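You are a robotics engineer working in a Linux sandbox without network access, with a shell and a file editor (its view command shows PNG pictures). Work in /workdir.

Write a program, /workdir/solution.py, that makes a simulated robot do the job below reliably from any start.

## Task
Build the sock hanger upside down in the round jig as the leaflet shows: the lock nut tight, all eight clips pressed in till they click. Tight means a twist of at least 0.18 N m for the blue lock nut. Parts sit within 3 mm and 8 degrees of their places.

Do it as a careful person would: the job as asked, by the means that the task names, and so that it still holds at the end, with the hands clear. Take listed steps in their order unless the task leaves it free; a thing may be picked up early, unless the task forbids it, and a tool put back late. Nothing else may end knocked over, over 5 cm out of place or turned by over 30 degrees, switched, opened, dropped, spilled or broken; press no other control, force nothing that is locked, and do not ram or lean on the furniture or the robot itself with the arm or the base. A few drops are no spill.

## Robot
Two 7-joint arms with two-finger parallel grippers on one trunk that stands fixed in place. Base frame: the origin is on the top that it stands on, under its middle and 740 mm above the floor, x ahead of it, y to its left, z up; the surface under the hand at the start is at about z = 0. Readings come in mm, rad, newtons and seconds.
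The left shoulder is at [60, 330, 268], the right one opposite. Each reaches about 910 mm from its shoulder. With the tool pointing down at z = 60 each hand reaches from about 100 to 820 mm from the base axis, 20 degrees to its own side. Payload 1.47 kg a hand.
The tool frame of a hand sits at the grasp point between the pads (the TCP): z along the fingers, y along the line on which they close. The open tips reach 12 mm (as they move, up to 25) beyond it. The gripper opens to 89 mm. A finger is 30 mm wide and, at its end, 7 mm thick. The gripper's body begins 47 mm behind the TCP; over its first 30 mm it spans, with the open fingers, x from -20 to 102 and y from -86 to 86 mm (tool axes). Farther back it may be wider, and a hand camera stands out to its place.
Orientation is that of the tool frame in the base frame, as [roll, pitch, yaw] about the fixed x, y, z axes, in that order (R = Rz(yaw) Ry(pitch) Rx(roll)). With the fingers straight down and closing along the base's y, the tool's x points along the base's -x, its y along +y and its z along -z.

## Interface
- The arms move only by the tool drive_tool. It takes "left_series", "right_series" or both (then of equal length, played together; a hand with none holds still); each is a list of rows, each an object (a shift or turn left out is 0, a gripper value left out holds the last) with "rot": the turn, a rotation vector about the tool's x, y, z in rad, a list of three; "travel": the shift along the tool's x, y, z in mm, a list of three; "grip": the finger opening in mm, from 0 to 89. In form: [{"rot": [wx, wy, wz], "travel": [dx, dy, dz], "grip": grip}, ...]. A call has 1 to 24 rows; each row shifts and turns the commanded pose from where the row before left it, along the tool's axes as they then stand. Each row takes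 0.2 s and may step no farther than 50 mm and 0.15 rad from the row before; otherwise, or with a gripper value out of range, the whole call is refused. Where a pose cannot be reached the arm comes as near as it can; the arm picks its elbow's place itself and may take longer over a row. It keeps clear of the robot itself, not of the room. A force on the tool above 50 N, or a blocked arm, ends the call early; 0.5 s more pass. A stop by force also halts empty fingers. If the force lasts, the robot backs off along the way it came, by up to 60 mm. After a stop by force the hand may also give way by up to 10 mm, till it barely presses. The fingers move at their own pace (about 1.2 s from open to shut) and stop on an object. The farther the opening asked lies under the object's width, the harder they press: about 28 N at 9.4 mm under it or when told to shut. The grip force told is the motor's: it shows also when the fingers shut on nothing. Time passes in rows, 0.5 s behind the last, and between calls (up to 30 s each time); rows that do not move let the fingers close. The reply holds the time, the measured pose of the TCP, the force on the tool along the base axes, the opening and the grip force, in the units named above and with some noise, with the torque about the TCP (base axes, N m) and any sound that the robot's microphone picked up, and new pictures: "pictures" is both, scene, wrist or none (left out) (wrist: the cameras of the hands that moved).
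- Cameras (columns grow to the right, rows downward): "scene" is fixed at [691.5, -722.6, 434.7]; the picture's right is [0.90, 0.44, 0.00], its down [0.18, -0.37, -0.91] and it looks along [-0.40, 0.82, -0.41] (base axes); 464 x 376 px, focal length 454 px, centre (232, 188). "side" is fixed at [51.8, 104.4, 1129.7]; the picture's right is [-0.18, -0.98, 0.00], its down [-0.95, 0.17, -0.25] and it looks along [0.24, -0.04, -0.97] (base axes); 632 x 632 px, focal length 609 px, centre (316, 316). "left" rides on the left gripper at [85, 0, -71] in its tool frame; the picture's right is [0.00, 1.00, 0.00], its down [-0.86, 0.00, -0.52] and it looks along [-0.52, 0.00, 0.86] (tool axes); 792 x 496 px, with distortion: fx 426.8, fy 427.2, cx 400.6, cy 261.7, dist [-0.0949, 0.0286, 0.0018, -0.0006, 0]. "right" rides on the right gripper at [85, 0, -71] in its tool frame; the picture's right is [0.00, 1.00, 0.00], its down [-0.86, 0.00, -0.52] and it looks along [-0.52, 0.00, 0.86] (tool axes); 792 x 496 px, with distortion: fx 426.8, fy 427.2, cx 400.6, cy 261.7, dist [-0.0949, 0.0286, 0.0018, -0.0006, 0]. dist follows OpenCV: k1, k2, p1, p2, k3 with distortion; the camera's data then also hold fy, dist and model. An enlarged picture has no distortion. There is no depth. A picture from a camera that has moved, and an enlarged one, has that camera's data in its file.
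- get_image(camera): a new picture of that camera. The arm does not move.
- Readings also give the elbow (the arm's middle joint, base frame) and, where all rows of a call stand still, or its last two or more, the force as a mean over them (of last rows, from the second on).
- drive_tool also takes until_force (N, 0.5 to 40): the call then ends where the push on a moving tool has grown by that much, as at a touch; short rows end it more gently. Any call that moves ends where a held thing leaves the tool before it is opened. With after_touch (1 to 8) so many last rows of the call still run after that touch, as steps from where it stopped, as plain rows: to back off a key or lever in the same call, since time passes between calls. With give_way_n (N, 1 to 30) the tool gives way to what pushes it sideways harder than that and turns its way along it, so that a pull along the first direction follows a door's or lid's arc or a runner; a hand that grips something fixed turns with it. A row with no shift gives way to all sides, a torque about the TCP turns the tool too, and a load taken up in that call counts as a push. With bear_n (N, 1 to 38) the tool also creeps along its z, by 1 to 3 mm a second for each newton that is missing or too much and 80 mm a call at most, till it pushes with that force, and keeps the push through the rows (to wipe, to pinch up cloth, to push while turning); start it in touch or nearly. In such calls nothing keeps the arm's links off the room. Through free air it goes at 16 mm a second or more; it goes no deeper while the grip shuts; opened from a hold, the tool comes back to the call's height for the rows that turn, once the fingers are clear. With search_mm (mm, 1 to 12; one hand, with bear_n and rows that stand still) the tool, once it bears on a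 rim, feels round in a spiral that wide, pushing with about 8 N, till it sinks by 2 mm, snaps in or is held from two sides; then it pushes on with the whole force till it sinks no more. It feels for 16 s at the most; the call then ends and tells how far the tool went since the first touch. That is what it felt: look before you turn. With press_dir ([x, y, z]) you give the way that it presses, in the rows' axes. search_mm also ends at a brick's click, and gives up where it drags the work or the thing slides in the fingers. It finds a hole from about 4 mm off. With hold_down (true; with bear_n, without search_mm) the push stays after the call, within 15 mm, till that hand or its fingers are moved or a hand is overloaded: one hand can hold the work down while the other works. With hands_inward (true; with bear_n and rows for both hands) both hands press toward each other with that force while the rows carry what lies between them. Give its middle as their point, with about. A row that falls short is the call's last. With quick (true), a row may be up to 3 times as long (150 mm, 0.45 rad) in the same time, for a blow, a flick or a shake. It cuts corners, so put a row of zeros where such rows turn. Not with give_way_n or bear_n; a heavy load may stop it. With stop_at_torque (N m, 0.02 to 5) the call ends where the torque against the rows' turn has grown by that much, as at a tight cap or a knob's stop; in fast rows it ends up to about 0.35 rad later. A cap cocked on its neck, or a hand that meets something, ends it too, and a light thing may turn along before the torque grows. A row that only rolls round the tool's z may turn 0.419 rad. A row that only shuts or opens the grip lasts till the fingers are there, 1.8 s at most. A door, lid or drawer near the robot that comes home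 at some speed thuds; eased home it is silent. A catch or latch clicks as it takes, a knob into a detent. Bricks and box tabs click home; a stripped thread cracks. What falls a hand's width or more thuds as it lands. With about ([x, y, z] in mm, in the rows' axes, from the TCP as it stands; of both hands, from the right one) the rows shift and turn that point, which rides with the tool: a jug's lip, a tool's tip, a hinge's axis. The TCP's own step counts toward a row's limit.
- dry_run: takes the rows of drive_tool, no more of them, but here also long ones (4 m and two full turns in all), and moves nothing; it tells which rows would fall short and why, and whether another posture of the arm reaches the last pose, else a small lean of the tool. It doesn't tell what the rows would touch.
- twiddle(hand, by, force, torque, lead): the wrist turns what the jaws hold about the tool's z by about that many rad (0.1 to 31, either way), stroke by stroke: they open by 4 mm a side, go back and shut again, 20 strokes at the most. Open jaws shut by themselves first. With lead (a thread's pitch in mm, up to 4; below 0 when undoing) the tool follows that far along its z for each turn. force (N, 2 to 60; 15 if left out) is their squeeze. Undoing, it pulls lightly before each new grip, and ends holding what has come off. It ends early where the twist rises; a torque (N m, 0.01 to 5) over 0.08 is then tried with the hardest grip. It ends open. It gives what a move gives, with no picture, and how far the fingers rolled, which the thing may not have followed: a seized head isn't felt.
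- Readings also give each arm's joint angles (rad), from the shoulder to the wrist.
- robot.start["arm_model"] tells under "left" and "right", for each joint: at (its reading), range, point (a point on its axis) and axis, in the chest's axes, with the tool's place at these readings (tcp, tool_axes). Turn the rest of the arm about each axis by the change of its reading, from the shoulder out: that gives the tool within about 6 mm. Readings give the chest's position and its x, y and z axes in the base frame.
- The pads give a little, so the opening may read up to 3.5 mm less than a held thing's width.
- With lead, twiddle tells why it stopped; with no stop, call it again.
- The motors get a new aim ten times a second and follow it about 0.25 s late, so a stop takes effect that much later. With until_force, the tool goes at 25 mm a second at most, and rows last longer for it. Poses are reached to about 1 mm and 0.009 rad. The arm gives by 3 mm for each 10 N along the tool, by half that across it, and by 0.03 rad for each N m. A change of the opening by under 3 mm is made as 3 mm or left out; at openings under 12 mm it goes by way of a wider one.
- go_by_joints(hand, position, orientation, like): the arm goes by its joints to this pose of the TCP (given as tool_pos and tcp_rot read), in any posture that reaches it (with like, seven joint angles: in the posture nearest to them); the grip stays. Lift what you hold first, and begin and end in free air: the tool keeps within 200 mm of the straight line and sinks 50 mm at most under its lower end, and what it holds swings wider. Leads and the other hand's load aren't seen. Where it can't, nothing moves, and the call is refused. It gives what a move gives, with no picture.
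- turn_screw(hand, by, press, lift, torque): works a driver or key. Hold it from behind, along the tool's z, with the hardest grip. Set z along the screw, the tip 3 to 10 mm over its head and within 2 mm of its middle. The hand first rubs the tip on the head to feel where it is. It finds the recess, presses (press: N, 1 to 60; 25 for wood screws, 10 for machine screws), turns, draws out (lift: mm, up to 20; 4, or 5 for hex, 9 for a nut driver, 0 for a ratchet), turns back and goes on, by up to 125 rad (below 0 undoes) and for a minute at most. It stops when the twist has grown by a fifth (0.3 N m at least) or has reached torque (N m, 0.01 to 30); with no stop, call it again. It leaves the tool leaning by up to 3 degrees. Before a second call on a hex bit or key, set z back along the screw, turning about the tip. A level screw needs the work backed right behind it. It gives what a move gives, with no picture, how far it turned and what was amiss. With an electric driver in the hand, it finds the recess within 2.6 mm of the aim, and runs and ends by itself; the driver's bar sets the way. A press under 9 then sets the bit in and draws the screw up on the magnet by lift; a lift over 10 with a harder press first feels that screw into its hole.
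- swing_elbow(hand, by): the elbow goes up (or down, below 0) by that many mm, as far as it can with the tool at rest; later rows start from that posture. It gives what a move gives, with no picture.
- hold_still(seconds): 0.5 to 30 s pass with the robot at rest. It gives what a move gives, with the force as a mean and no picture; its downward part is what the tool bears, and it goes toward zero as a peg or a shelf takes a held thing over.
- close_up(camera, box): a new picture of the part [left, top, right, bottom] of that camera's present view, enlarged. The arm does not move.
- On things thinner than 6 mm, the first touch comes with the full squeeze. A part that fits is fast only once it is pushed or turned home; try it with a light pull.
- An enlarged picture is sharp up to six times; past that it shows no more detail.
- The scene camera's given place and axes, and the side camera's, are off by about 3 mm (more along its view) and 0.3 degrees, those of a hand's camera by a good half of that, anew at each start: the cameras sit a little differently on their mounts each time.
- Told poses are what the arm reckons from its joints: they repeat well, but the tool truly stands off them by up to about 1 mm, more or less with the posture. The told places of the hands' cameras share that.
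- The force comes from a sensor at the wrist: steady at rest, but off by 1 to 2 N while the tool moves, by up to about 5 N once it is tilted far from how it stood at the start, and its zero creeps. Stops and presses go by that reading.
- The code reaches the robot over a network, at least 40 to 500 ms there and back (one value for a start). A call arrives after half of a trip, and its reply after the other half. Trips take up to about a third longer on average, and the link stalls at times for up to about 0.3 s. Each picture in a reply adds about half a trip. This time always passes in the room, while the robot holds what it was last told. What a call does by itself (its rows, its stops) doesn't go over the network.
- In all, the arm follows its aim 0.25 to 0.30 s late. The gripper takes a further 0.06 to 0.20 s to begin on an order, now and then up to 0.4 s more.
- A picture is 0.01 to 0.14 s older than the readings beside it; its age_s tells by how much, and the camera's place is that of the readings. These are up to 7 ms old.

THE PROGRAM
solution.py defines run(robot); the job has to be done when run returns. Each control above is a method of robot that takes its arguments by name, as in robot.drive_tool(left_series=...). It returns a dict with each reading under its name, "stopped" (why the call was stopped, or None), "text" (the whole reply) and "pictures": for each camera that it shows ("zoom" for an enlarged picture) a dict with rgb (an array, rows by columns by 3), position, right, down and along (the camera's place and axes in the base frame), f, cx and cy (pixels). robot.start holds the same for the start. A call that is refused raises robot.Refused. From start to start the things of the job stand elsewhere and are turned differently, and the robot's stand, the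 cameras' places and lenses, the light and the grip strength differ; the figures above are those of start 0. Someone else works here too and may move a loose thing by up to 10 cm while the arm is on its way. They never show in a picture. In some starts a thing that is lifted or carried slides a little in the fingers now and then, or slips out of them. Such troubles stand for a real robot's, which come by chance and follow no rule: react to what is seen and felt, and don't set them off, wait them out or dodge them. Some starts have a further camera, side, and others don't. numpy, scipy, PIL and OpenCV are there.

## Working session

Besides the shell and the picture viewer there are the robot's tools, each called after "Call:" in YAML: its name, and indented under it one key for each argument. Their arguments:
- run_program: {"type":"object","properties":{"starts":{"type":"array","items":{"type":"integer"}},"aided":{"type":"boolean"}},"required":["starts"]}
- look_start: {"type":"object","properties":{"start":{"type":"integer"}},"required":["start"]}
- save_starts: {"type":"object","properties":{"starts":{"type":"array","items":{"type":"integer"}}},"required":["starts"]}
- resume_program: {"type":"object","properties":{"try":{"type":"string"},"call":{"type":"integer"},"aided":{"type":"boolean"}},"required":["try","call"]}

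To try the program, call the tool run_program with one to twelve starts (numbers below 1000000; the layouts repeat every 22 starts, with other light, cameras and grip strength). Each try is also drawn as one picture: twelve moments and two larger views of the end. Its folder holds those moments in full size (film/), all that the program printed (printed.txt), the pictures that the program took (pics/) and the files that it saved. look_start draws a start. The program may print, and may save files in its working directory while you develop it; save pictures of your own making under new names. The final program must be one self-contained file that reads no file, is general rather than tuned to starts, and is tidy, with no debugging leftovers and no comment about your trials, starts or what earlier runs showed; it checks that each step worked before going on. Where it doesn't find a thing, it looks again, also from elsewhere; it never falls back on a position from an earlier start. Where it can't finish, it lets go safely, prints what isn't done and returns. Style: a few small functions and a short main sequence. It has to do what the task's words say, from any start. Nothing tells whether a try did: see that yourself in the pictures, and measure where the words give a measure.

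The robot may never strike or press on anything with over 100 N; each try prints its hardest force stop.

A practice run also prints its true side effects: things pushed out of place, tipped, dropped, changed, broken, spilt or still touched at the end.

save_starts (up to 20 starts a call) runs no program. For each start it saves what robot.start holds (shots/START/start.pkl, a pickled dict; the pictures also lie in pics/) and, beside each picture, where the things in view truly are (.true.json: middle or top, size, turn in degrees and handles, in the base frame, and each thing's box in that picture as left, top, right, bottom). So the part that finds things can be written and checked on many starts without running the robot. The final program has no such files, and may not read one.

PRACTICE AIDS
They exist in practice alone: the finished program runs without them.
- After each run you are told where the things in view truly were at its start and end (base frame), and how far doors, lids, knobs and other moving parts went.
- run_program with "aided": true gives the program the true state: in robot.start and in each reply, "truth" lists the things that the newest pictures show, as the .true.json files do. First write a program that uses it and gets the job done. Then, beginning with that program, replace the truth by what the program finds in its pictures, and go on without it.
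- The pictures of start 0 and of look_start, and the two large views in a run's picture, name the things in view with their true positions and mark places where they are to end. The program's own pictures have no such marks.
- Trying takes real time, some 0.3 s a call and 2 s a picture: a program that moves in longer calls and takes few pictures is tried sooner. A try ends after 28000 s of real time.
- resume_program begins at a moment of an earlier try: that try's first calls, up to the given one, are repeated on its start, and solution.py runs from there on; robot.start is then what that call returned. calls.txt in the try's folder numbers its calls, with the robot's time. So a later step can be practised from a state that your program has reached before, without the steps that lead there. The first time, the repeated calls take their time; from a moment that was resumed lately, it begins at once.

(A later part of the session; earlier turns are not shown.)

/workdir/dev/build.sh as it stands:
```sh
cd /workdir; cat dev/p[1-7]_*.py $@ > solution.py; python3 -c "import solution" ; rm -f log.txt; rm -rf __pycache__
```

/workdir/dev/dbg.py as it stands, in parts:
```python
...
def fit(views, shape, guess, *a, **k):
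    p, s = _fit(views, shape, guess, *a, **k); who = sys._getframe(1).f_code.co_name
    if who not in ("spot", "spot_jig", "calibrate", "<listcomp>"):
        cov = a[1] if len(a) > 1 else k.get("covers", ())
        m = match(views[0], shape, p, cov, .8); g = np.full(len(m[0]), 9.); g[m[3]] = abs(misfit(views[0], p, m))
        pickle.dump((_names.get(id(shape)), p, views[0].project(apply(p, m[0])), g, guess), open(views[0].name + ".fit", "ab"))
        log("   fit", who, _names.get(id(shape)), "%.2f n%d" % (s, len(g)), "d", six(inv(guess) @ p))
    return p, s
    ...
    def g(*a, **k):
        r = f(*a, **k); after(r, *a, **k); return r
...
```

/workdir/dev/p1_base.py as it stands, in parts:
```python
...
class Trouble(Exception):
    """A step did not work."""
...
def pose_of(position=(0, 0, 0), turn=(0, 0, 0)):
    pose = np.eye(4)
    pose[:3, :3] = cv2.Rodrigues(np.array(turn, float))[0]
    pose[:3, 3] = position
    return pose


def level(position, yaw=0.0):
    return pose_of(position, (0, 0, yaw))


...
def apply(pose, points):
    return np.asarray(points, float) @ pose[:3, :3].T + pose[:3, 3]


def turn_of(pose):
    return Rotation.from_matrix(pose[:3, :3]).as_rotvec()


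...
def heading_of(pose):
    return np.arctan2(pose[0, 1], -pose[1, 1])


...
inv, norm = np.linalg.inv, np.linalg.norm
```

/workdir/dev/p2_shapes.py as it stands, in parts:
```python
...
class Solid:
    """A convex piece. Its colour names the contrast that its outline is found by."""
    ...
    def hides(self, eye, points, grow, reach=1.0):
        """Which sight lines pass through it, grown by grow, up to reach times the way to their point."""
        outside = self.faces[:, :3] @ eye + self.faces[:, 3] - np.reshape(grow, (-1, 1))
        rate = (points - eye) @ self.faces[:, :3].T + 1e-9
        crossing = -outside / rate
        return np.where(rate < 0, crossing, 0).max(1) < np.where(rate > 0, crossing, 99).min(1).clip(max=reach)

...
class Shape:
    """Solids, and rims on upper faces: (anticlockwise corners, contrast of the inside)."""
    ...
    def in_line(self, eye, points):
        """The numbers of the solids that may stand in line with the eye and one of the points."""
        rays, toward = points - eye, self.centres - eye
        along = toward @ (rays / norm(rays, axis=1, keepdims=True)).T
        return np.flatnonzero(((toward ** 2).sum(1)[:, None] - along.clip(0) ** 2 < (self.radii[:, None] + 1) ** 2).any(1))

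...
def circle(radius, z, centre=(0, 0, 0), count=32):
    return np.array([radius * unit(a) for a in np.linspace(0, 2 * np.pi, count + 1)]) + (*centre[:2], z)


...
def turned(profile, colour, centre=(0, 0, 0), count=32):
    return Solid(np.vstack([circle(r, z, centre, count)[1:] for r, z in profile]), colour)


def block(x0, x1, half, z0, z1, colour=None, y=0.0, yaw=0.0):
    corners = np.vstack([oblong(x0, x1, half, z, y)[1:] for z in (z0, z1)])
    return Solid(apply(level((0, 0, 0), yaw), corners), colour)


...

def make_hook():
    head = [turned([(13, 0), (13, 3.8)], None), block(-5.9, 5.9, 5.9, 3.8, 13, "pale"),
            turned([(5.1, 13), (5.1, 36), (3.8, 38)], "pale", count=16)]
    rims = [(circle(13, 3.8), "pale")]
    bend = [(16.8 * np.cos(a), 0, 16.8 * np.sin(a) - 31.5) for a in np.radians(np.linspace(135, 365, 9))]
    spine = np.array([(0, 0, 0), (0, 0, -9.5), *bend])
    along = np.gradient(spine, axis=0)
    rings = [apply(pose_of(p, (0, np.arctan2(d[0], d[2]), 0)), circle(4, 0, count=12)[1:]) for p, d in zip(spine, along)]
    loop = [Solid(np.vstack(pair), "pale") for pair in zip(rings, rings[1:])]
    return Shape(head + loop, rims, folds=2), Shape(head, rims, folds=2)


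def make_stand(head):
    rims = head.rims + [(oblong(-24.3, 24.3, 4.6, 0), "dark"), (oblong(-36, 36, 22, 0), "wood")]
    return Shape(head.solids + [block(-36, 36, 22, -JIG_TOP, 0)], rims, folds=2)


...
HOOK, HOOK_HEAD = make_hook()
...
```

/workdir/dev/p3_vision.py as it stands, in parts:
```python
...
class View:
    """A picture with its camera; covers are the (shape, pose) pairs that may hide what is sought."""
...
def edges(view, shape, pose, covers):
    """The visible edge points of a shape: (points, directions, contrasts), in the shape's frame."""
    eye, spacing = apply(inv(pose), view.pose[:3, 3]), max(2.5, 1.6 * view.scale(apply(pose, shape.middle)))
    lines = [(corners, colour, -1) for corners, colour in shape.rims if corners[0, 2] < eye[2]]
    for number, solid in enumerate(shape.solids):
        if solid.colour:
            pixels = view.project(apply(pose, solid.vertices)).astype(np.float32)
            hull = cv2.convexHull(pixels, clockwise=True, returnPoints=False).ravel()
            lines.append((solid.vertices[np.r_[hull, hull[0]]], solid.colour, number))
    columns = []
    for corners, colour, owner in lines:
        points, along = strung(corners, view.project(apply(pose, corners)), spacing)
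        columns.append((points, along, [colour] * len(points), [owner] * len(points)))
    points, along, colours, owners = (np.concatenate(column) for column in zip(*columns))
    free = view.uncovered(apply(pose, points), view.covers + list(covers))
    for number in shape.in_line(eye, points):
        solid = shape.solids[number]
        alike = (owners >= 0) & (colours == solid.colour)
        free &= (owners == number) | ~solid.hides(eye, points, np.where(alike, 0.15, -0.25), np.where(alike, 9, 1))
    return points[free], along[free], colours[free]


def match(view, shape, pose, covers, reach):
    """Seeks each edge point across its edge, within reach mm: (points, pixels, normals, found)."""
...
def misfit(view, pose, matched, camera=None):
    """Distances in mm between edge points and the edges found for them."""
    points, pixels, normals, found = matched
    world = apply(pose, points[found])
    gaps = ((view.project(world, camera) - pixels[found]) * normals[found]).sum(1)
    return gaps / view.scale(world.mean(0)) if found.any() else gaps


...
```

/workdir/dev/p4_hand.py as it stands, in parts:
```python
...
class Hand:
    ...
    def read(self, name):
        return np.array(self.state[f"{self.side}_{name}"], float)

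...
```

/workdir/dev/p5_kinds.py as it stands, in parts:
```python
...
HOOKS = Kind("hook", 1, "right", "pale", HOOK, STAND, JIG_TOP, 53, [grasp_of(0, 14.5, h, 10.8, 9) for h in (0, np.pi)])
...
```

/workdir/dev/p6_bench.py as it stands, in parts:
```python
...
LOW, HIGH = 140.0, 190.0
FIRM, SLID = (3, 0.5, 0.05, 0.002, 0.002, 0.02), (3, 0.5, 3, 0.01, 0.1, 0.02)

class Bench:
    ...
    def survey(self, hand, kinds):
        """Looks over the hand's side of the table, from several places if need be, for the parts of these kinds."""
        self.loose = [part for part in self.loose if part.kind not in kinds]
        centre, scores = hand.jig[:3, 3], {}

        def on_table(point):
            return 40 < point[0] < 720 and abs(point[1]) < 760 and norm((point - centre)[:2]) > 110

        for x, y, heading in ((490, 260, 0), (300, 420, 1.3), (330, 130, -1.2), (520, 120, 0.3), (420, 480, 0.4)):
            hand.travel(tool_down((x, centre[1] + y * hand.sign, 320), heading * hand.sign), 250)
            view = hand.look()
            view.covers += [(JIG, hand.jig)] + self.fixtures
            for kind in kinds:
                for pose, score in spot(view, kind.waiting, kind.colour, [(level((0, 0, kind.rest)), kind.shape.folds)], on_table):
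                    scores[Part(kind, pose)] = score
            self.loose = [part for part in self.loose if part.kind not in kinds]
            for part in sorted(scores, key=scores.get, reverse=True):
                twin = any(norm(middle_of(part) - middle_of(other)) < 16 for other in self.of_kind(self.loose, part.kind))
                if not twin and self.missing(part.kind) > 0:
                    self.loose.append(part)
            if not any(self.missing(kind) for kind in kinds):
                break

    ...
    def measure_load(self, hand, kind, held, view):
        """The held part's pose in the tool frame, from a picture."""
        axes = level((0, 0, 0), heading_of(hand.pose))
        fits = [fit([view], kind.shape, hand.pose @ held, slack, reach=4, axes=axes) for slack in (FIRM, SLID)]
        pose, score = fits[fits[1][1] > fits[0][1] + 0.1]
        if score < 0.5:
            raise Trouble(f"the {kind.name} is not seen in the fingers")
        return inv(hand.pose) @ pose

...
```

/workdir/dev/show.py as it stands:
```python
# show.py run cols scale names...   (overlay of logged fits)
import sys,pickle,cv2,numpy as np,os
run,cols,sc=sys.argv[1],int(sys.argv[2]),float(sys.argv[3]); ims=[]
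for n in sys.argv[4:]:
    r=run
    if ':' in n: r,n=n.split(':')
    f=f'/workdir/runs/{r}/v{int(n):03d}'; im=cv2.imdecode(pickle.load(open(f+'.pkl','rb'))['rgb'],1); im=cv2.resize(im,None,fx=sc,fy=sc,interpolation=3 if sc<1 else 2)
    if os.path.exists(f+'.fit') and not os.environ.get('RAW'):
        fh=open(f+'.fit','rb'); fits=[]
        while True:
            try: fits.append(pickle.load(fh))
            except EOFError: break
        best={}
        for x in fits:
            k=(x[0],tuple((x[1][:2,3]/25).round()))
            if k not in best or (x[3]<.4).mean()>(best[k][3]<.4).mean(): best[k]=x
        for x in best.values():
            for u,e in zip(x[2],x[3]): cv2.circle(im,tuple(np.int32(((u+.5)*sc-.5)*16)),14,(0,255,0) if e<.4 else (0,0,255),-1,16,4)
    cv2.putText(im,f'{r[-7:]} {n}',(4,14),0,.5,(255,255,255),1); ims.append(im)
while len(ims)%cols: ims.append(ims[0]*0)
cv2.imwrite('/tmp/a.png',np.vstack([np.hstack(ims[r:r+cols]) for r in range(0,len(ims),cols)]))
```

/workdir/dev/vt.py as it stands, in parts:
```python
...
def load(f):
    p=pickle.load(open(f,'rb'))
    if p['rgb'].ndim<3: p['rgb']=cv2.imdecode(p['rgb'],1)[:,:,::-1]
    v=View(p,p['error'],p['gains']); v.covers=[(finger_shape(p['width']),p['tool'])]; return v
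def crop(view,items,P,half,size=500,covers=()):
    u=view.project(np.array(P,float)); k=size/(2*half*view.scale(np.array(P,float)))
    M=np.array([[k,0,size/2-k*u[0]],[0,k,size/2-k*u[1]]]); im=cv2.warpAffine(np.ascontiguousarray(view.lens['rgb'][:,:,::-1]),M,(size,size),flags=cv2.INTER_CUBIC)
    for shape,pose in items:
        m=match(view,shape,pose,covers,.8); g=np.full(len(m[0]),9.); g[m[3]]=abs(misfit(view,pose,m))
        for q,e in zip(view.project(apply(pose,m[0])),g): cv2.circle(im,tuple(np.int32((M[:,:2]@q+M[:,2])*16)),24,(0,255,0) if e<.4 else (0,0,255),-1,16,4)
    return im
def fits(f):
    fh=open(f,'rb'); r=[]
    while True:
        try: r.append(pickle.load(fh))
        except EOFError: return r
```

```bash
cd /workdir; grep -E "BUILT|TROUBLE|height|pressed|twid|over|Error" runs/012_start3/log.txt | cut -c1-520 | head -100
```

```text
TROUBLE the hook is not seen in the fingers
TROUBLE the right hand was stopped: stopped in row 11 (right hand): the held thing left the tool; the commanded pose is now the measured one
TROUBLE the hook is not where it was
TROUBLE gave up
```

```bash
cd /workdir; cut -c1-330 runs/012_start3/log.txt | sed -n '8,34p'; python3 dev/show.py 012_start3 2 0.8 9 10
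```

```text
look v007 right 34.9 [ 490.4 -209.1  320. ] hd -0 J [ 0.3 -0.1 -0.1  1.9 -0.   1.4  0.3]
survey [('clip', 319.0, -204.0, 68), ('clip', 301.0, -246.0, 68), ('clip', 219.0, -311.0, 77), ('clip', 283.0, -288.0, 72), ('clip', 274.0, -184.0, 68), ('clip', 235.0, -269.0, 75), ('hub', 497.0, -301.0, 37), ('clip', 265.0, -330.0, 56), ('clip', 254.0, -226.0, 72), ('hook', 490.0, -180.0, 121)]
   reaches True [ 489.68 -180.54   97.62] twist -1.36 tilt 0 wrist 455
look v008 right 43.5 [ 489.9 -180.7  148. ] hd -58 J [ 0.3  0.1 -0.   2.2  0.   0.9  1.4]
   fit inspect STAND 0.81 n203 d [0.21 -0.26 -0.01 | 0.00 -0.02 -0.03]
  . r 48.2 drive 7 {'until_force': 4} [ 490.2 -180.2   97.5] F [0.1 0.  0.3] T [0.01 0.02 0.  ] w 28.8 J3 -0.0 
  . r 49.6 drive 1 {} [ 490.2 -180.3   97.3] F [0.  0.  0.3] T [0.01 0.01 0.01] w 9.7 J3 -0.0 
look v009 right 59.7 [365.1  50.2 162.6] hd 90 J [ 0.6  0.1  0.3  2.1 -0.1  0.9 -0.6]
   fit measure_load HOOK 0.41 n49 d [-1.60 -0.33 0.00 | -0.02 0.00 0.78]
   fit measure_load HOOK 0.46 n50 d [-2.33 -0.36 0.92 | -0.33 1.54 0.78]
TROUBLE the hook is not seen in the fingers
look v010 right 64.8 [ 490.5 -209.2  319.1] hd 0 J [ 0.2 -0.1  0.   1.9  0.   1.3  0.3]
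look v011 right 71.8 [ 300.8 -369.5  320. ] hd -74 J [-0.1 -0.8 -0.   2.4 -0.   1.5  1.2]
look v012 right 78.8 [330.1 -78.7 320.3] hd 69 J [ 0.7 -0.4  0.   2.2  0.   1.4 -0.5]
look v013 right 85.6 [519.9 -69.4 320.6] hd -17 J [ 0.5  0.2  0.   1.6 -0.   1.4  0.8]
look v014 right 91.1 [ 419.6 -429.3  319.8] hd -23 J [ 0.2 -0.4 -0.4  2.1 -0.1  1.4  0.3]
survey []
look v015 right 95.8 [ 489.5 -209.7  319.9] hd -0 J [ 0.4 -0.1 -0.1  1.9 -0.   1.4  0.3]
look v016 right 102.6 [ 299.8 -369.2  320. ] hd -74 J [ 0.  -0.8 -0.1  2.4 -0.1  1.5  1.2]
look v017 right 110.6 [329.7 -80.2 320.1] hd 69 J [ 0.8 -0.4 -0.1  2.2 -0.   1.4 -0.4]
  . r 118.5 drive 11 {} [520.8 -68.4 320.3] F [0.  0.  0.2] T [ 0.    0.01 -0.01] w 0.0 J3 -0.1 heard: thud stopped in row 11 (right hand): the held thing left the tool; the commanded pose is now the measured one
TROUBLE the right hand was stopped: stopped in row 11 (right hand): the held thing left the tool; the commanded pose is now the measured one
look v018 right 121.2 [ 489.7 -209.4  319.7] hd -0 J [ 0.5 -0.1 -0.2  1.9 -0.   1.4  0.3]
look v019 right 126.5 [ 300.3 -369.5  319.4] hd -75 J [ 0.1 -0.8 -0.2  2.4 -0.1  1.5  1.3]
look v020 right 132.9 [329.8 -79.2 320.1] hd 69 J [ 0.9 -0.4 -0.1  2.2 -0.1  1.4 -0.4]
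look v021 right 139.0 [520.2 -69.5 320.4] hd -17 J [ 0.7  0.2 -0.2  1.6  0.   1.4  0.8]
look v022 right 145.4 [ 420.5 -429.7  319.9] hd -23 J [ 0.4 -0.4 -0.6  2.1 -0.2  1.4  0.3]
```

View /tmp/a.png

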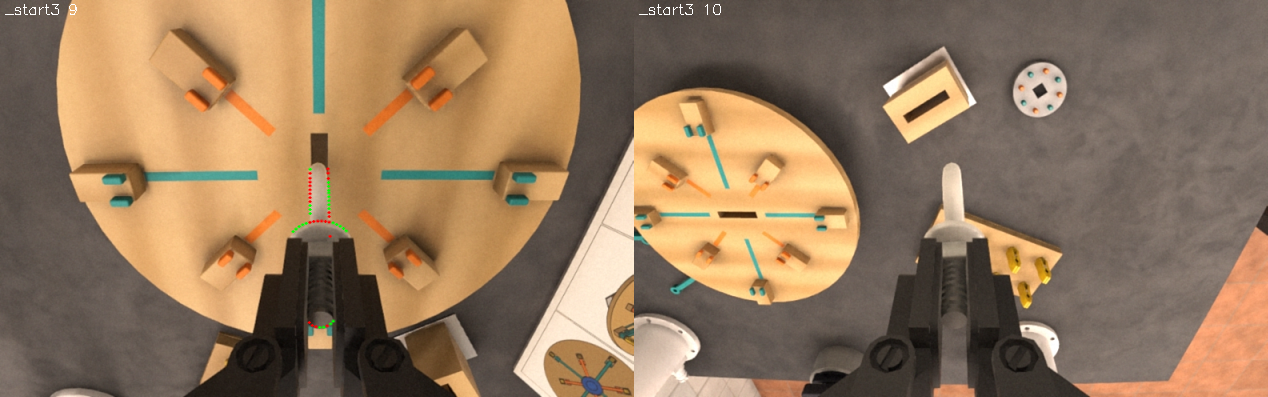

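```bash
cd /workdir; cat > /tmp/t9.py <<'EOF'
exec(open('/workdir/dev/vt.py').read())
ims=[]
for n in ('hookside0','hookside1'):
    p=pickle.load(open(f'runs/005_start0/{n}.pkl','rb')); v=View(p); print(p.keys(),p['rgb'].shape,p['position'],p['along'])
    ims.append(cv2.resize(p['rgb'][:,:,::-1],None,fx=.9,fy=.9))
cv2.imwrite('/tmp/a.png',np.hstack(ims))
EOF
python3 /tmp/t9.py; grep -n -i "hook\|lift\|up" runs/005_start0/printed.txt | cut -c1-200 | head; sed -n 1,40p dev/e4.py
```

```text
dict_keys(['position', 'right', 'down', 'along', 'f', 'cx', 'cy', 'age_s', 'rgb', 'tool', 'width']) (498, 792, 3) [378.2 204.8 263.6] [-0.   -0.98 -0.18]
dict_keys(['position', 'right', 'down', 'along', 'f', 'cx', 'cy', 'age_s', 'rgb', 'tool', 'width']) (498, 792, 3) [378.4 204.9 263.7] [-0.01 -0.98 -0.18]
4:hook right 19.1 [ 495.2 -138.3   96.7] [3.14  0.005 1.972] F [ 0.1 -0.2  0. ] T [ 0.05 -0.01  0.  ] w 9.6 28.0 J [ 1.09  0.26 -0.69  2.19  0.24  0.76 -1.73] 
def run(robot):
    L,R=Hand(robot,'left'),Hand(robot,'right'); pi=np.pi
    L.move(tool_down((330,350,250),-1.5)); st(L)
    # heights by touch
    R.move(tool_down((330,-20,150),pi*.9-pi*.5),grip=10); R.move(tool_down((395,-30,92),1.2)); touch(R,70)
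    R.move(tool_down((395,-30,120),1.2));R.move(tool_down((364.7,-82,120),pi/2));R.move(tool_down((364.7,-82,102),pi/2)); touch(R,85)
    R.move(raised(R.pose,80))
    h=np.radians(113)
    R.move(tool_down((496,-138.5,170),h),grip=30); R.move(tool_down((496,-138.5,97),h),step=20); R.grip(0); st(R,'hook')
    R.move(tool_down((496,-138.5,200),h),step=15)
    R.move(tool_down((380,-60,260),0)); P=np.array([380,-60,215.])
    view(L,P,270,pi/2*0.999-0.0,-0.85) if L.twist(tool_down((380,200,0),pi/2))<2.5 else None
    zoomat(L,P,55,'hookside0'); st(R)
    R.move(tool_down((380,-60,260),pi/2)); zoomat(L,P,55,'hookside1'); st(R)
    R.move(tool_down((496,-138.5,200),h)); R.move(tool_down((496,-138.5,103),h),step=10); touch(R,90,4); R.grip(30); R.move(raised(R.pose,100))
    h=np.radians(37)
    C=np.array([256.3,-205.2,0])
    R.move(tool_down(C+[0,0,200],h)); R.move(tool_down(C+[0,0,60],h),grip=26); zoomat(R,C+[0,0,35],32,'clippre'); R.grip(0); st(R,'clip')
    R.move(tool_down(C+[0,0,130],h),step=10); zoomat(R,C+[0,0,100],32,'clipup')
    R.move(tool_down((380,-60,245),0)); st(R); zoomat(L,P,36,'clipside0')
    R.move(tool_down((380,-60,245),pi/2)); st(R); zoomat(L,P,36,'clipside1')
    R.move(tool_down(C+[0,0,130],h)); R.move(tool_down(C+[0,0,78],h)); touch(R,50,4); R.grip(26); R.move(raised(R.pose,100))
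    R.move(tool_down((300,-300,250),h))
    L.move(tool_down((400,260,220),1.0))
    N=np.array([463,206,0.])
    view(L,N+[0,0,12],170,0.9); zoomat(L,N+[0,0,12],35,'nut0')
    view(L,N+[0,0,12],170,2.0); zoomat(L,N+[0,0,12],35,'nut1')
    view(L,N+[0,0,12],190,1.0,.5); zoomat(L,N+[0,0,12],35,'nut2')
    view(L,N+[0,0,12],190,1.8,-.45); zoomat(L,N+[0,0,12],35,'nut3')
```

View /tmp/a.png

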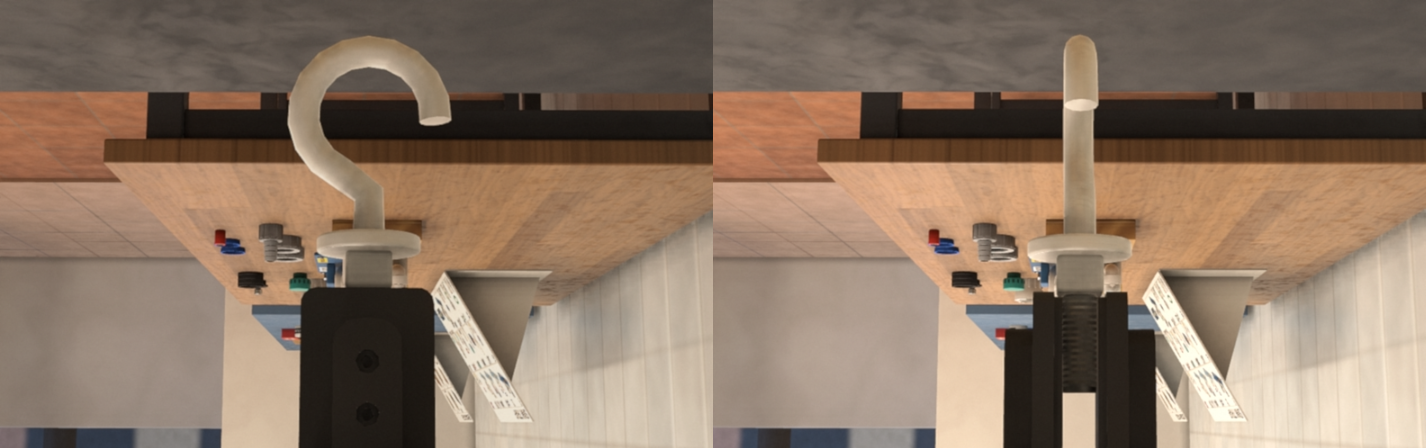

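```bash
cd /workdir; cat >> dev/vt.py <<'EOF'
def tune(make,theta,cases,steps=(.6,.3,.15),free=None):
    """cases: [views, pose, slack, covers]"""
    theta=np.array(theta,float)
    def cost(t,update=False):
        sh=make(*t); tot=0
        for c in cases:
            p,_=fit(c[0],sh,c[1],c[2],c[3],reach=1.2)
            if update: c[1]=p
            for v in c[0]:
                m=match(v,sh,p,c[3],1.); g=np.full(len(m[0]),1.); g[m[3]]=abs(misfit(v,p,m)).clip(max=1)
                tot+=np.mean(g**2/(g**2+.3**2))
        return tot/len(cases)
    best=cost(theta,True); print('start',best)
    for s in steps:
        for i in range(len(theta)):
            for d in (1,-1):
                while True:
                    t=theta.copy(); t[i]+=d*s*(1 if free is None else free[i]); c=cost(t)
                    if c<best-1e-4: theta,best=t,c
                    else: break
        best=cost(theta,True); print(s,round(best,3),theta,flush=True)
    return theta
EOF
cat > /tmp/t9.py <<'EOF'
exec(open('/workdir/dev/vt.py').read())
def mk(neck,cz,R,a0,a1,rod,fr,fh,sq,sh):
    head = [turned([(fr, 0), (fr, fh)], "any"), block(-sq, sq, sq, fh, sh, "any")]
    bend = [(R * np.cos(a), 0, R * np.sin(a) - cz) for a in np.radians(np.linspace(a0, a1, 9))]
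    spine = np.array([(0, 0, 0), (0, 0, -neck), *bend]); along = np.gradient(spine, axis=0)
    rings = [apply(pose_of(p, (0, np.arctan2(d[0], d[2]), 0)), circle(rod, 0, count=12)[1:]) for p, d in zip(spine, along)]
    return Shape(head+[Solid(np.vstack(pair), "any") for pair in zip(rings, rings[1:])])
th=[9.5,31.5,16.8,135,365,4,13,3.8,5.9,13]; cases=[]
for n,y in (('hookside0',0),('hookside1',np.pi/2)):
    p=pickle.load(open(f'runs/005_start0/{n}.pkl','rb')); v=View(p)
    q,s=max([fit([v],mk(*th),level((380,-60,221),y+k),(5,.1,5,.02,.02,.02),reach=5) for k in (0,np.pi)],key=lambda f:f[1]); print(s,q[:3,3],turn_of(q))
    cases.append([[v],q,(5,.1,5,.02,.02,.02),()])
th=tune(mk,th,cases,free=[2,1,1,10,10,.4,.4,.5,.4,1])
cv2.imwrite('/tmp/a.png',np.hstack([crop(c[0][0],[(mk(*th),c[1])],c[1][:3,3]-(0,0,20),38,450) for c in cases]))
EOF
python3 /tmp/t9.py
```

```text
0.7467532467532467 [382.04 -60.14 219.4 ] [ 0.01 -0.   -0.  ]
0.8068181818181818 [381.61 -60.09 220.76] [0.01 0.   1.56]
start 0.28906662444908204
0.6 0.216 [ 10.7   31.5   16.8  141.   365.     4.    13.     3.8    5.66  11.8 ]
0.3 0.195 [ 10.7   31.5   16.8  141.   365.     4.12  13.     3.95   5.66  11.5 ]
0.15 0.178 [ 10.7   31.5   16.95 141.   365.     4.06  12.82   3.8    5.66  11.5 ]
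```

View /tmp/a.png

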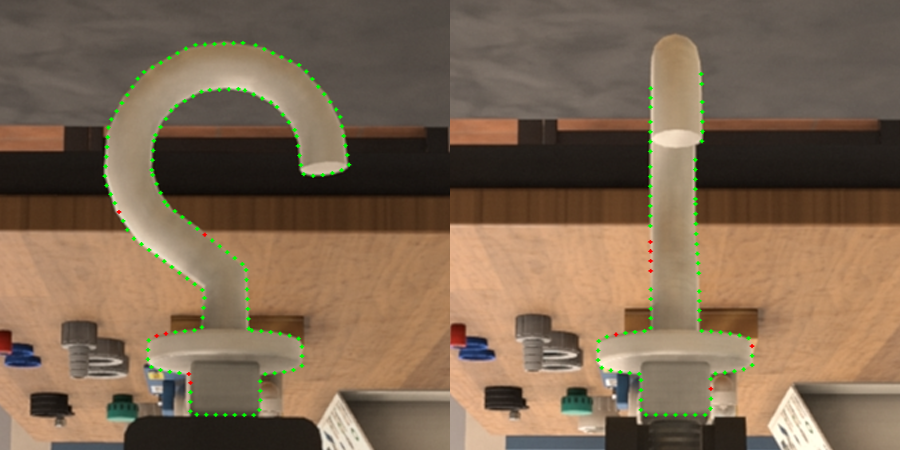

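```bash
cd /workdir; python3 - <<'EOF'
p=open('dev/p2_shapes.py').read()
p=p.replace("bend = [(16.8 * np.cos(a), 0, 16.8 * np.sin(a) - 31.5) for a in np.radians(np.linspace(135, 365, 9))]","bend = [(17 * np.cos(a), 0, 17 * np.sin(a) - 31.5) for a in np.radians(np.linspace(141, 365, 9))]").replace("(0, 0, -9.5)","(0, 0, -10.7)")
open('dev/p2_shapes.py','w').write(p)
p=open('dev/p3_vision.py').read()
old=p[p.index("    for number in shape.in_line(eye, points):\n        solid = shape.solids[number]"):p.index("    return points[free], along[free], colours[free]")]
new='''    outward = np.cross(points - eye, along)
    probes = points + 0.6 * (owners >= 0)[:, None] * outward / (norm(outward, axis=1, keepdims=True) + 1e-9)
    for number in shape.in_line(eye, points):
        solid = shape.solids[number]
        alike = (owners >= 0) & (colours == solid.colour)
        free &= (owners == number) | ~solid.hides(eye, probes, -0.25, np.where(alike, 9, 1))
'''
p=p.replace(old,new)
p=p.replace("outside = self.faces[:, :3] @ eye + self.faces[:, 3] - np.reshape(grow, (-1, 1))","XX")
open('dev/p3_vision.py','w').write(p)
p=open('dev/p2_shapes.py').read()
p=p.replace("np.reshape(grow, (-1, 1))","grow")
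open('dev/p2_shapes.py','w').write(p)
EOF
cat > /tmp/t10.py <<'EOF'
exec(open('/workdir/dev/vt.py').read())
ims=[]
for R in ('runs/012_start3/','runs/010_start3/','runs/008_start3/'):
    v=load(R+'v009.pkl'); F=fits(R+'v009.fit'); g=F[0][4]
    r=[fit([v],HOOK,g@level((0,0,0),k),(3,.5,.05,.002,.002,.05),reach=4,axes=level((0,0,0),heading_of(v.lens['tool']))) for k in (0,np.pi)]
    print([(round(s,2),(inv(g)@p)[:3,3],np.degrees(turn_of(inv(g)@p))) for p,s in r])
    p=max(r,key=lambda f:f[1])[0]; ims.append(crop(v,[(HOOK,p)],p[:3,3],36,450))
cv2.imwrite('/tmp/a.png',np.hstack(ims))
EOF
python3 /tmp/t10.py
```

```text
[(0.57, array([-0.27, -0.04, -0.  ]), array([0.  , 0.  , 4.66])), (0.46, array([ 0.  ,  0.01, -0.  ]), array([   0.01,    0.  , -175.51]))]
[(0.64, array([ 0.87,  0.04, -0.  ]), array([-0.01,  0.02,  0.39])), (0.46, array([ 2.36,  0.03, -0.01]), array([  -0.02,   -0.  , -179.67]))]
[(0.56, array([ 2.58,  0.2 , -0.  ]), array([ 0.  ,  0.01, -0.52])), (0.49, array([ 1.4 ,  0.17, -0.  ]), array([  0.02,  -0.01, 179.6 ]))]
```

View /tmp/a.png

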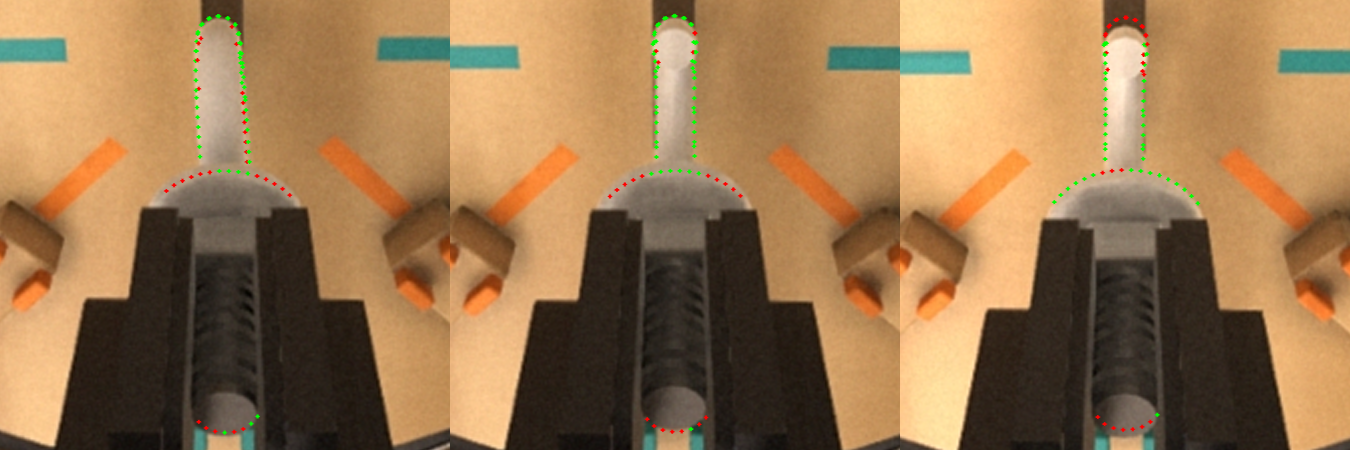

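```bash
cd /workdir; python3 - <<'EOF'
p=open('dev/p2_shapes.py').read()
old=p[p.index("def make_hook"):p.index("def make_stand")]
new='''def make_hook():
    """The whole hook, and the head that shows while it hangs in a slot."""
    post = [block(-5.9, 5.9, 5.9, 3.8, 13, "pale"), turned([(5.1, 13), (5.1, 36), (4.2, 38)], "pale", count=16)]
    bend = [(17 * np.cos(a), 0, 17 * np.sin(a) - 31.5) for a in np.radians(np.linspace(141, 365, 9))]
    spine = np.array([(0, 0, 0), (0, 0, -10.7), *bend])
    rings = [apply(pose_of(point, (0, np.arctan2(along[0], along[2]), 0)), circle(4, 0, count=12)[1:])
             for point, along in zip(spine, np.gradient(spine, axis=0))]
    loop, flange = [Solid(np.vstack(pair), "pale") for pair in zip(rings, rings[1:])], [(13, 0), (13, 3.8)]
    return (Shape([turned(flange, "pale")] + post + loop, [(circle(4.2, 38), "any")]),
            Shape([turned(flange, None)] + post, [(circle(13, 3.8), "pale")], folds=2))


'''
p=p.replace(old,new)
open('dev/p2_shapes.py','w').write(p)
p=open('dev/p6_bench.py').read()
old=p[p.index("        fits = [fit([view], kind.shape, hand.pose @ held, slack"):p.index("        return inv(hand.pose) @ pose")]
new='''        guesses = [hand.pose @ held @ level((0, 0, 0), yaw) for yaw in (0, np.pi)[:1 + (kind is HOOKS)]]
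        fits = [fit([view], kind.shape, guess, slack, reach=4, axes=axes) + (bonus, inv(guess) @ hand.pose @ held)
                for guess in guesses for slack, bonus in ((FIRM, 0.1), (SLID, 0))]
        pose, score, _, back = max(fits, key=lambda f: f[1] + f[2])
        pose = pose @ back
        if score < 0.4:
            raise Trouble(f"the {kind.name} is not seen in the fingers")
'''
p=p.replace(old,new).replace("(3, 0.5, 0.05, 0.002, 0.002, 0.02), (3, 0.5, 3, 0.01, 0.1, 0.02)","(3, 0.5, 0.05, 0.002, 0.002, 0.05), (3, 0.5, 3, 0.01, 0.1, 0.05)").replace("(level((0, 0, kind.rest)), kind.shape.folds)","(level((0, 0, kind.rest)), kind.waiting.folds)")
open('dev/p6_bench.py','w').write(p)
p=open('dev/dbg.py').read()
p=p.replace('if who not in ("spot", "spot_jig", "calibrate", "<listcomp>"):','if who not in ("spot", "spot_jig", "calibrate"):')
open('dev/dbg.py','w').write(p)
EOF
python3 /tmp/t10.py; sh dev/build.sh dev/dbg.py
```

```text
[(0.64, array([ 0.26, -0.09,  0.  ]), array([0.02, 0.02, 4.14])), (0.57, array([ 0.34, -0.09, -0.  ]), array([  -0.02,    0.03, -175.89]))]
[(0.62, array([ 0.55,  0.09, -0.  ]), array([-0.02,  0.01,  0.37])), (0.56, array([ 0.66,  0.12, -0.  ]), array([  -0.02,   -0.05, -179.64]))]
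[(0.69, array([ 0.76,  0.28, -0.  ]), array([-0.02,  0.  , -0.32])), (0.53, array([ 0.85,  0.28, -0.  ]), array([  0.  ,   0.03, 179.62]))]
```

Call:
run_program:
  starts: [3,7,5]

```text
start 3: the program ran to its end; ended at 313 s after 189 calls; force stops 0; side effects: none; picture: runs/013_start3/film.png
truly, at the start (base frame, mm): white hanger hook middle [490.0, -181.0, 50.0], turned -59.0 degrees; grey pinned hub middle [496.0, -301.0, 9.0], turned -54.0 degrees; long teal arm middle [215.0, 204.0, 8.0], turned -57.0 degrees; short orange arm middle [219.0, 373.0, 8.0], turned -52.0 degrees; long teal arm middle [295.0, 293.0, 8.0], turned -91.0 degrees; short orange arm middle [297.0, 426.0, 8.0], turned -83.0 degrees; long teal arm middle [338.0, 280.0, 8.0], turned -84.0 degrees; short orange arm middle [349.0, 416.0, 8.0], turned -99.0 degrees; long teal arm middle [434.0, 251.0, 8.0], turned -93.0 degrees; short orange arm middle [426.0, 484.0, 8.0], turned -73.0 degrees; yellow swivel clip middle [273.0, -183.0, 31.0], turned -113.0 degrees; yellow swivel clip middle [255.0, -226.0, 31.0], turned -113.0 degrees; yellow swivel clip middle [237.0, -268.0, 31.0], turned -113.0 degrees; yellow swivel clip middle [219.0, -310.0, 31.0], turned -113.0 degrees; yellow swivel clip middle [319.0, -203.0, 31.0], turned -113.0 degrees; yellow swivel clip middle [301.0, -245.0, 31.0], turned -113.0 degrees
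truly, at the end (base frame, mm): white hanger hook middle [365.0, 51.0, 50.0], turned -91.0 degrees; grey pinned hub middle [365.0, 51.0, 71.0], turned 0.0 degrees; long teal arm middle [365.0, -25.0, 80.0], turned -90.0 degrees; short orange arm middle [219.0, 373.0, 8.0], turned -52.0 degrees; long teal arm middle [365.0, 126.0, 80.0], turned 90.0 degrees; short orange arm middle [297.0, 426.0, 8.0], turned -83.0 degrees; long teal arm middle [290.0, 50.0, 80.0], turned -180.0 degrees; short orange arm middle [349.0, 416.0, 8.0], turned -99.0 degrees; long teal arm middle [441.0, 50.0, 80.0], turned 0.0 degrees; short orange arm middle [426.0, 484.0, 8.0], turned -73.0 degrees; yellow swivel clip middle [273.0, -183.0, 31.0], turned -113.0 degrees; yellow swivel clip middle [255.0, -226.0, 31.0], turned -113.0 degrees; yellow swivel clip middle [237.0, -268.0, 31.0], turned -113.0 degrees; yellow swivel clip middle [219.0, -310.0, 31.0], turned -113.0 degrees; yellow swivel clip middle [319.0, -203.0, 31.0], turned -113.0 degrees; yellow swivel clip middle [301.0, -245.0, 31.0], turned -113.0 degrees
EXC  spoke)
    ~~~~~~~^^^^^^^^^^^^^^^^^^^^^^^^^^^^^^
  File "solution.py", line 973, in attempt
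    raise Trouble("gave up")
<run_path>.Trouble: gave up

start 7: the program ran to its end; ended at 1160 s after 502 calls; force stops 0; side effects: none; picture: runs/013_start7/film.png
truly, at the start (base frame, mm): white hanger hook middle [448.0, -253.0, 50.0], turned -113.0 degrees; grey pinned hub middle [466.0, -421.0, 9.0], turned -85.0 degrees; long teal arm middle [193.0, 134.0, 8.0], turned -103.0 degrees; short orange arm middle [238.0, 360.0, 8.0], turned -85.0 degrees; long teal arm middle [280.0, 195.0, 8.0], turned -73.0 degrees; short orange arm middle [275.0, 385.0, 8.0], turned -91.0 degrees; long teal arm middle [336.0, 218.0, 8.0], turned -85.0 degrees; short orange arm middle [460.0, 320.0, 8.0], turned -93.0 degrees; long teal arm middle [384.0, 213.0, 8.0], turned -93.0 degrees; short orange arm middle [316.0, 369.0, 8.0], turned -87.0 degrees; yellow swivel clip middle [196.0, -202.0, 31.0], turned -87.0 degrees; yellow swivel clip middle [199.0, -248.0, 31.0], turned -87.0 degrees; yellow swivel clip middle [201.0, -294.0, 31.0], turned -87.0 degrees; yellow swivel clip middle [203.0, -340.0, 31.0], turned -87.0 degrees; yellow swivel clip middle [246.0, -199.0, 31.0], turned -87.0 degrees; yellow swivel clip middle [249.0, -245.0, 31.0], turned -87.0 degrees
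truly, at the end (base frame, mm): white hanger hook middle [365.0, -47.0, 50.0], turned -92.0 degrees; grey pinned hub middle [365.0, -47.0, 71.0], turned -4.0 degrees; long teal arm middle [365.0, -122.0, 80.0], turned -89.0 degrees; short orange arm middle [408.0, -7.0, 80.0], turned 46.0 degrees; long teal arm middle [441.0, -49.0, 80.0], turned -1.0 degrees; short orange arm middle [326.0, -87.0, 80.0], turned -132.0 degrees; long teal arm middle [365.0, 29.0, 80.0], turned 91.0 degrees; short orange arm middle [324.0, -7.0, 80.0], turned 139.0 degrees; long teal arm middle [290.0, -48.0, 80.0], turned -177.0 degrees; short orange arm middle [405.0, -89.0, 80.0], turned -45.0 degrees; yellow swivel clip middle [238.0, -50.0, 102.0], turned 0.0 degrees; yellow swivel clip middle [429.0, -113.0, 102.0], turned 132.0 degrees; yellow swivel clip middle [432.0, 18.0, 102.0], turned 46.0 degrees; yellow swivel clip middle [303.0, -113.0, 102.0], turned 45.0 degrees; yellow swivel clip middle [364.0, 82.0, 103.0], turned 92.0 degrees; yellow swivel clip middle [366.0, -175.0, 102.0], turned 88.0 degrees

start 5: the program ran to its end; ended at 966 s after 510 calls; force stops 0; side effects: none; picture: runs/013_start5/film.png
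truly, at the start (base frame, mm): white hanger hook middle [393.0, -132.0, 50.0], turned -89.0 degrees; grey pinned hub middle [400.0, -263.0, 9.0], turned -97.0 degrees; long teal arm middle [175.0, 187.0, 8.0], turned -115.0 degrees; short orange arm middle [189.0, 356.0, 8.0], turned -90.0 degrees; long teal arm middle [246.0, 253.0, 8.0], turned -92.0 degrees; short orange arm middle [217.0, 477.0, 8.0], turned -66.0 degrees; long teal arm middle [296.0, 314.0, 8.0], turned -86.0 degrees; short orange arm middle [297.0, 463.0, 8.0], turned -91.0 degrees; long teal arm middle [347.0, 315.0, 8.0], turned -88.0 degrees; short orange arm middle [361.0, 441.0, 8.0], turned -81.0 degrees; yellow swivel clip middle [240.0, -138.0, 31.0], turned -128.0 degrees; yellow swivel clip middle [212.0, -175.0, 31.0], turned -128.0 degrees; yellow swivel clip middle [184.0, -211.0, 31.0], turned -128.0 degrees; yellow swivel clip middle [156.0, -247.0, 31.0], turned -128.0 degrees; yellow swivel clip middle [279.0, -168.0, 31.0], turned -128.0 degrees; yellow swivel clip middle [251.0, -205.0, 31.0], turned -128.0 degrees
truly, at the end (base frame, mm): white hanger hook middle [315.0, 53.0, 50.0], turned -92.0 degrees; grey pinned hub middle [316.0, 54.0, 71.0], turned 88.0 degrees; long teal arm middle [241.0, 52.0, 80.0], turned -177.0 degrees; short orange arm middle [358.0, 94.0, 80.0], turned 44.0 degrees; long teal arm middle [392.0, 51.0, 80.0], turned -2.0 degrees; short orange arm middle [276.0, 13.0, 80.0], turned -133.0 degrees; long teal arm middle [315.0, -21.0, 80.0], turned -90.0 degrees; short orange arm middle [273.0, 93.0, 80.0], turned 139.0 degrees; long teal arm middle [315.0, 129.0, 80.0], turned 91.0 degrees; short orange arm middle [355.0, 11.0, 80.0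], turned -48.0 degrees; yellow swivel clip middle [444.0, 50.0, 102.0], turned 179.0 degrees; yellow swivel clip middle [314.0, 182.0, 102.0], turned -91.0 degrees; yellow swivel clip middle [247.0, 115.0, 102.0], turned -44.0 degrees; yellow swivel clip middle [383.0, 118.0, 102.0], turned -138.0 degrees; yellow swivel clip middle [188.0, 49.0, 102.0], turned -178.0 degrees; yellow swivel clip middle [315.0, -73.0, 102.0], turned -93.0 degrees
```

```bash
cd /workdir; for s in 3 7 5; do echo == $s; grep -E "BUILT|TROUBLE|height|pressed|twid|Error" runs/013_start$s/log.txt | cut -c1-420 | head -60; done
```

```text
== 3
height -2.16
BUILT hook [0.46 0.22 58.00 | -0.00 0.00 -0.52] 0.66
height 0.09
BUILT hub [1.05 -0.47 62.00 | -0.00 -0.01 -0.18] 0.9
height -0.34
BUILT teal arm [0.42 -22.54 72.01 | 0.01 0.01 -90.63] 0.83
height -0.13
BUILT teal arm [0.72 21.79 71.99 | 0.01 -0.01 90.47] 0.86
height 0.33
BUILT teal arm [22.21 -0.59 71.99 | 0.00 -0.01 0.26] 0.82
height -0.77
BUILT teal arm [-21.87 -0.24 72.01 | -0.02 -0.00 179.73] 0.88
TROUBLE the orange arm is not where it was
TROUBLE the orange arm is not where it was
TROUBLE the orange arm is not where it was
TROUBLE gave up
== 7
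height -1.7
BUILT hook [1.88 -0.55 58.00 | 0.00 0.00 0.31] 0.57
height -0.16
BUILT hub [1.42 -0.97 62.00 | 0.00 -0.01 0.03] 0.83
height 0.03
BUILT teal arm [22.70 -1.31 71.99 | -0.00 -0.01 0.90] 0.85
height -0.05
BUILT teal arm [-20.54 -1.34 72.00 | -0.01 0.00 179.22] 0.87
height -0.29
BUILT teal arm [0.62 20.04 71.99 | 0.01 -0.01 90.72] 0.9
height -0.23
BUILT teal arm [0.83 -23.15 72.01 | 0.01 0.01 -90.66] 0.84
height -0.54
BUILT orange arm [16.01 13.50 72.00 | 0.00 -0.01 47.40] 0.79
height 0.12
BUILT orange arm [-15.42 -16.95 72.01 | 0.01 0.00 -136.65] 0.93
height -0.13
BUILT orange arm [-15.15 13.68 72.00 | 0.01 -0.00 134.43] 0.84
height 0.52
BUILT orange arm [15.93 -17.09 72.00 | -0.00 -0.01 -44.49] 0.8
height 9.22
  . l 571.9 twidd 0 {'hand': 'left', 'by': 6.28, 'lead': 3, 'torque': 0.25} [365.9 -49.4 119. ] F [ 0.4  0.  -0.6] T [0.   0.06 0.02] w 42.5 J3 0.2 fingers rolled: 6.283 strokes: 3
  . l 601.5 twidd 0 {'hand': 'left', 'by': 6.28, 'lead': 3, 'torque': 0.25} [366.1 -49.  117. ] F [ 0.7 -0.1 -0.9] T [0.01 0.11 0.01] w 42.5 J3 0.4 fingers rolled: 6.283 strokes: 3
  . l 631.9 twidd 0 {'hand': 'left', 'by': 6.28, 'lead': 3, 'torque': 0.25} [365.4 -47.8 115.9] F [ 0.4 -0.3 -0.4] T [0.03 0.06 0.01] w 42.5 J3 0.7 fingers rolled: 6.283 strokes: 3
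  . l 662.6 twidd 0 {'hand': 'left', 'by': 6.28, 'lead': 3, 'torque': 0.25} [365.6 -47.4 114.9] F [ 0.2  0.2 -0.3] T [-0.04  0.04  0.01] w 42.5 J3 0.9 fingers rolled: 6.283 strokes: 3
  . l 692.5 twidd 0 {'hand': 'left', 'by': 6.28, 'lead': 3, 'torque': 0.25} [365.  -47.  113.7] F [ 0.4  0.2 -0.2] T [-0.03  0.08  0.01] w 42.5 J3 0.8 fingers rolled: 6.283 strokes: 3
  . l 723.0 twidd 0 {'hand': 'left', 'by': 6.28, 'lead': 3, 'torque': 0.25} [364.9 -46.2 112. ] F [ 0.4 -0.1 -0.5] T [0.01 0.07 0.01] w 42.5 J3 0.9 fingers rolled: 6.283 strokes: 3
  . l 737.8 twidd 0 {'hand': 'left', 'by': 6.28, 'lead': 3, 'torque': 0.25} [365.4 -46.3 111.9] F [ 0.4  0.1 -0.5] T [-0.01  0.07  0.01] w 43.1 J3 0.9 fingers rolled: 0.349 strokes: 2 stopped: the twist at the wrist rose to the torque asked for
BUILT lock nut [3.02 0.12 80.00 | -0.00 -0.00 -89.01] 0.65
height 6.46
pressed -0.55
BUILT clip [131.72 -0.31 87.01 | -0.00 0.00 -179.23] 0.81
height 1.03
pressed -0.27
BUILT clip [-124.47 -1.25 86.99 | -0.01 -0.00 178.81] 0.76
height 0.71
pressed -0.79
BUILT clip [-0.67 127.45 87.01 | -0.00 0.00 90.31] 0.75
height 0.95
pressed -0.52
BUILT clip [0.58 -128.96 86.99 | 0.00 -0.00 90.91] 0.68
height 0.09
pressed -1.01
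BUILT clip [64.40 66.04 87.00 | 0.00 -0.00 47.58] 0.84
height 0.57
pressed -0.52
BUILT clip [-64.28 -64.67 86.99 | -0.00 0.00 -135.24] 0.86
height 1.28
pressed -0.21
BUILT clip [-63.93 63.29 87.00 | -0.00 0.00 134.77] 0.73
height 1.35
pressed 0.0
BUILT clip [68.16 -66.46 87.00 | 0.00 0.00 137.59] 0.71
== 5
height -2.31
BUILT hook [1.06 -0.02 58.00 | -0.00 0.00 0.73] 0.65
height -0.2
BUILT hub [1.84 -0.57 62.00 | 0.00 -0.00 89.99] 0.93
height -0.57
BUILT teal arm [23.27 -1.53 71.99 | 0.00 -0.01 0.72] 0.84
height -0.27
BUILT teal arm [-19.74 -1.24 72.01 | -0.01 0.00 179.30] 0.88
height -0.41
BUILT teal arm [1.74 -22.98 72.01 | 0.01 0.01 -91.35] 0.82
height 0.14
BUILT teal arm [0.86 21.02 71.99 | 0.01 -0.01 90.90] 0.94
height -0.1
BUILT orange arm [16.26 14.52 72.00 | 0.00 -0.01 46.10] 0.79
height -0.52
BUILT orange arm [-13.48 -17.10 72.01 | 0.01 0.00 -137.81] 0.9
height 0.04
BUILT orange arm [-14.31 13.83 72.00 | 0.01 -0.00 134.45] 0.82
height 0.23
BUILT orange arm [17.82 -15.27 72.00 | -0.00 -0.01 -47.14] 0.76
height 8.71
  . l 465.2 twidd 0 {'hand': 'left', 'by': 6.28, 'lead': 3, 'torque': 0.25} [314.8  52.5 117.7] F [ 0.3 -0.1 -0.5] T [0.01 0.05 0.  ] w 42.5 J3 0.3 fingers rolled: 6.283 strokes: 3
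  . l 494.9 twidd 0 {'hand': 'left', 'by': 6.28, 'lead': 3, 'torque': 0.25} [314.4  52.6 116.2] F [ 0.2 -0.1 -0.3] T [0.02 0.03 0.  ] w 42.5 J3 0.2 fingers rolled: 6.283 strokes: 3
  . l 524.6 twidd 0 {'hand': 'left', 'by': 6.28, 'lead': 3, 'torque': 0.25} [314.7  52.2 114.2] F [ 0.1  0.1 -0.3] T [-0.01  0.01  0.  ] w 42.5 J3 0.2 fingers rolled: 6.283 strokes: 3
  . l 554.4 twidd 0 {'hand': 'left', 'by': 6.28, 'lead': 3, 'torque': 0.25} [315.4  52.1 112.4] F [ 0.1  0.  -0.2] T [0.   0.01 0.  ] w 42.5 J3 0.2 fingers rolled: 6.283 strokes: 3
  . l 584.4 twidd 0 {'hand': 'left', 'by': 6.28, 'lead': 3, 'torque': 0.25} [315.8  52.5 111.1] F [ 0.2  0.2 -0.5] T [-0.04  0.03  0.01] w 42.5 J3 0.2 fingers rolled: 6.283 strokes: 3
  . l 614.2 twidd 0 {'hand': 'left', 'by': 6.28, 'lead': 3, 'torque': 0.25} [314.6  53.5 109.3] F [ 0.4  0.1 -0.2] T [-0.01  0.06  0.  ] w 42.5 J3 0.2 fingers rolled: 6.283 strokes: 3
  . l 636.6 twidd 0 {'hand': 'left', 'by': 6.28, 'lead': 3, 'torque': 0.25} [314.6  53.4 109.4] F [ 0.4  0.1 -0.2] T [-0.01  0.05  0.  ] w 42.5 J3 0.4 fingers rolled: 0.349 strokes: 2 stopped: the twist at the wrist rose to the torque asked for
BUILT lock nut [3.08 -0.11 80.00 | 0.01 0.00 -89.45] 0.6
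height 1.61
pressed 0.11
BUILT clip [132.59 0.70 87.01 | -0.00 0.00 -0.64] 0.76
height 5.2
pressed -2.2
BUILT clip [-123.33 -0.67 86.99 | 0.00 0.00 -2.05] 0.78
height 0.85
pressed -0.65
BUILT clip [0.73 -128.86 86.99 | -0.00 -0.00 -91.18] 0.67
height 0.74
pressed -5.56
BUILT clip [-0.03 127.18 87.01 | -0.00 0.00 -88.95] 0.76
height 0.87
pressed -0.13
BUILT clip [65.13 67.28 87.00 | 0.00 0.00 46.12] 0.79
height 0.64
pressed -0.76
BUILT clip [-64.57 -63.60 86.99 | 0.00 0.00 41.01] 0.8
height 1.27
pressed 0.03
BUILT clip [-63.49 63.05 87.00 | -0.00 0.00 -46.89] 0.79
height -0.15
pressed -1.5
BUILT clip [68.20 -67.87 87.00 | 0.00 0.00 -47.56] 0.78
```

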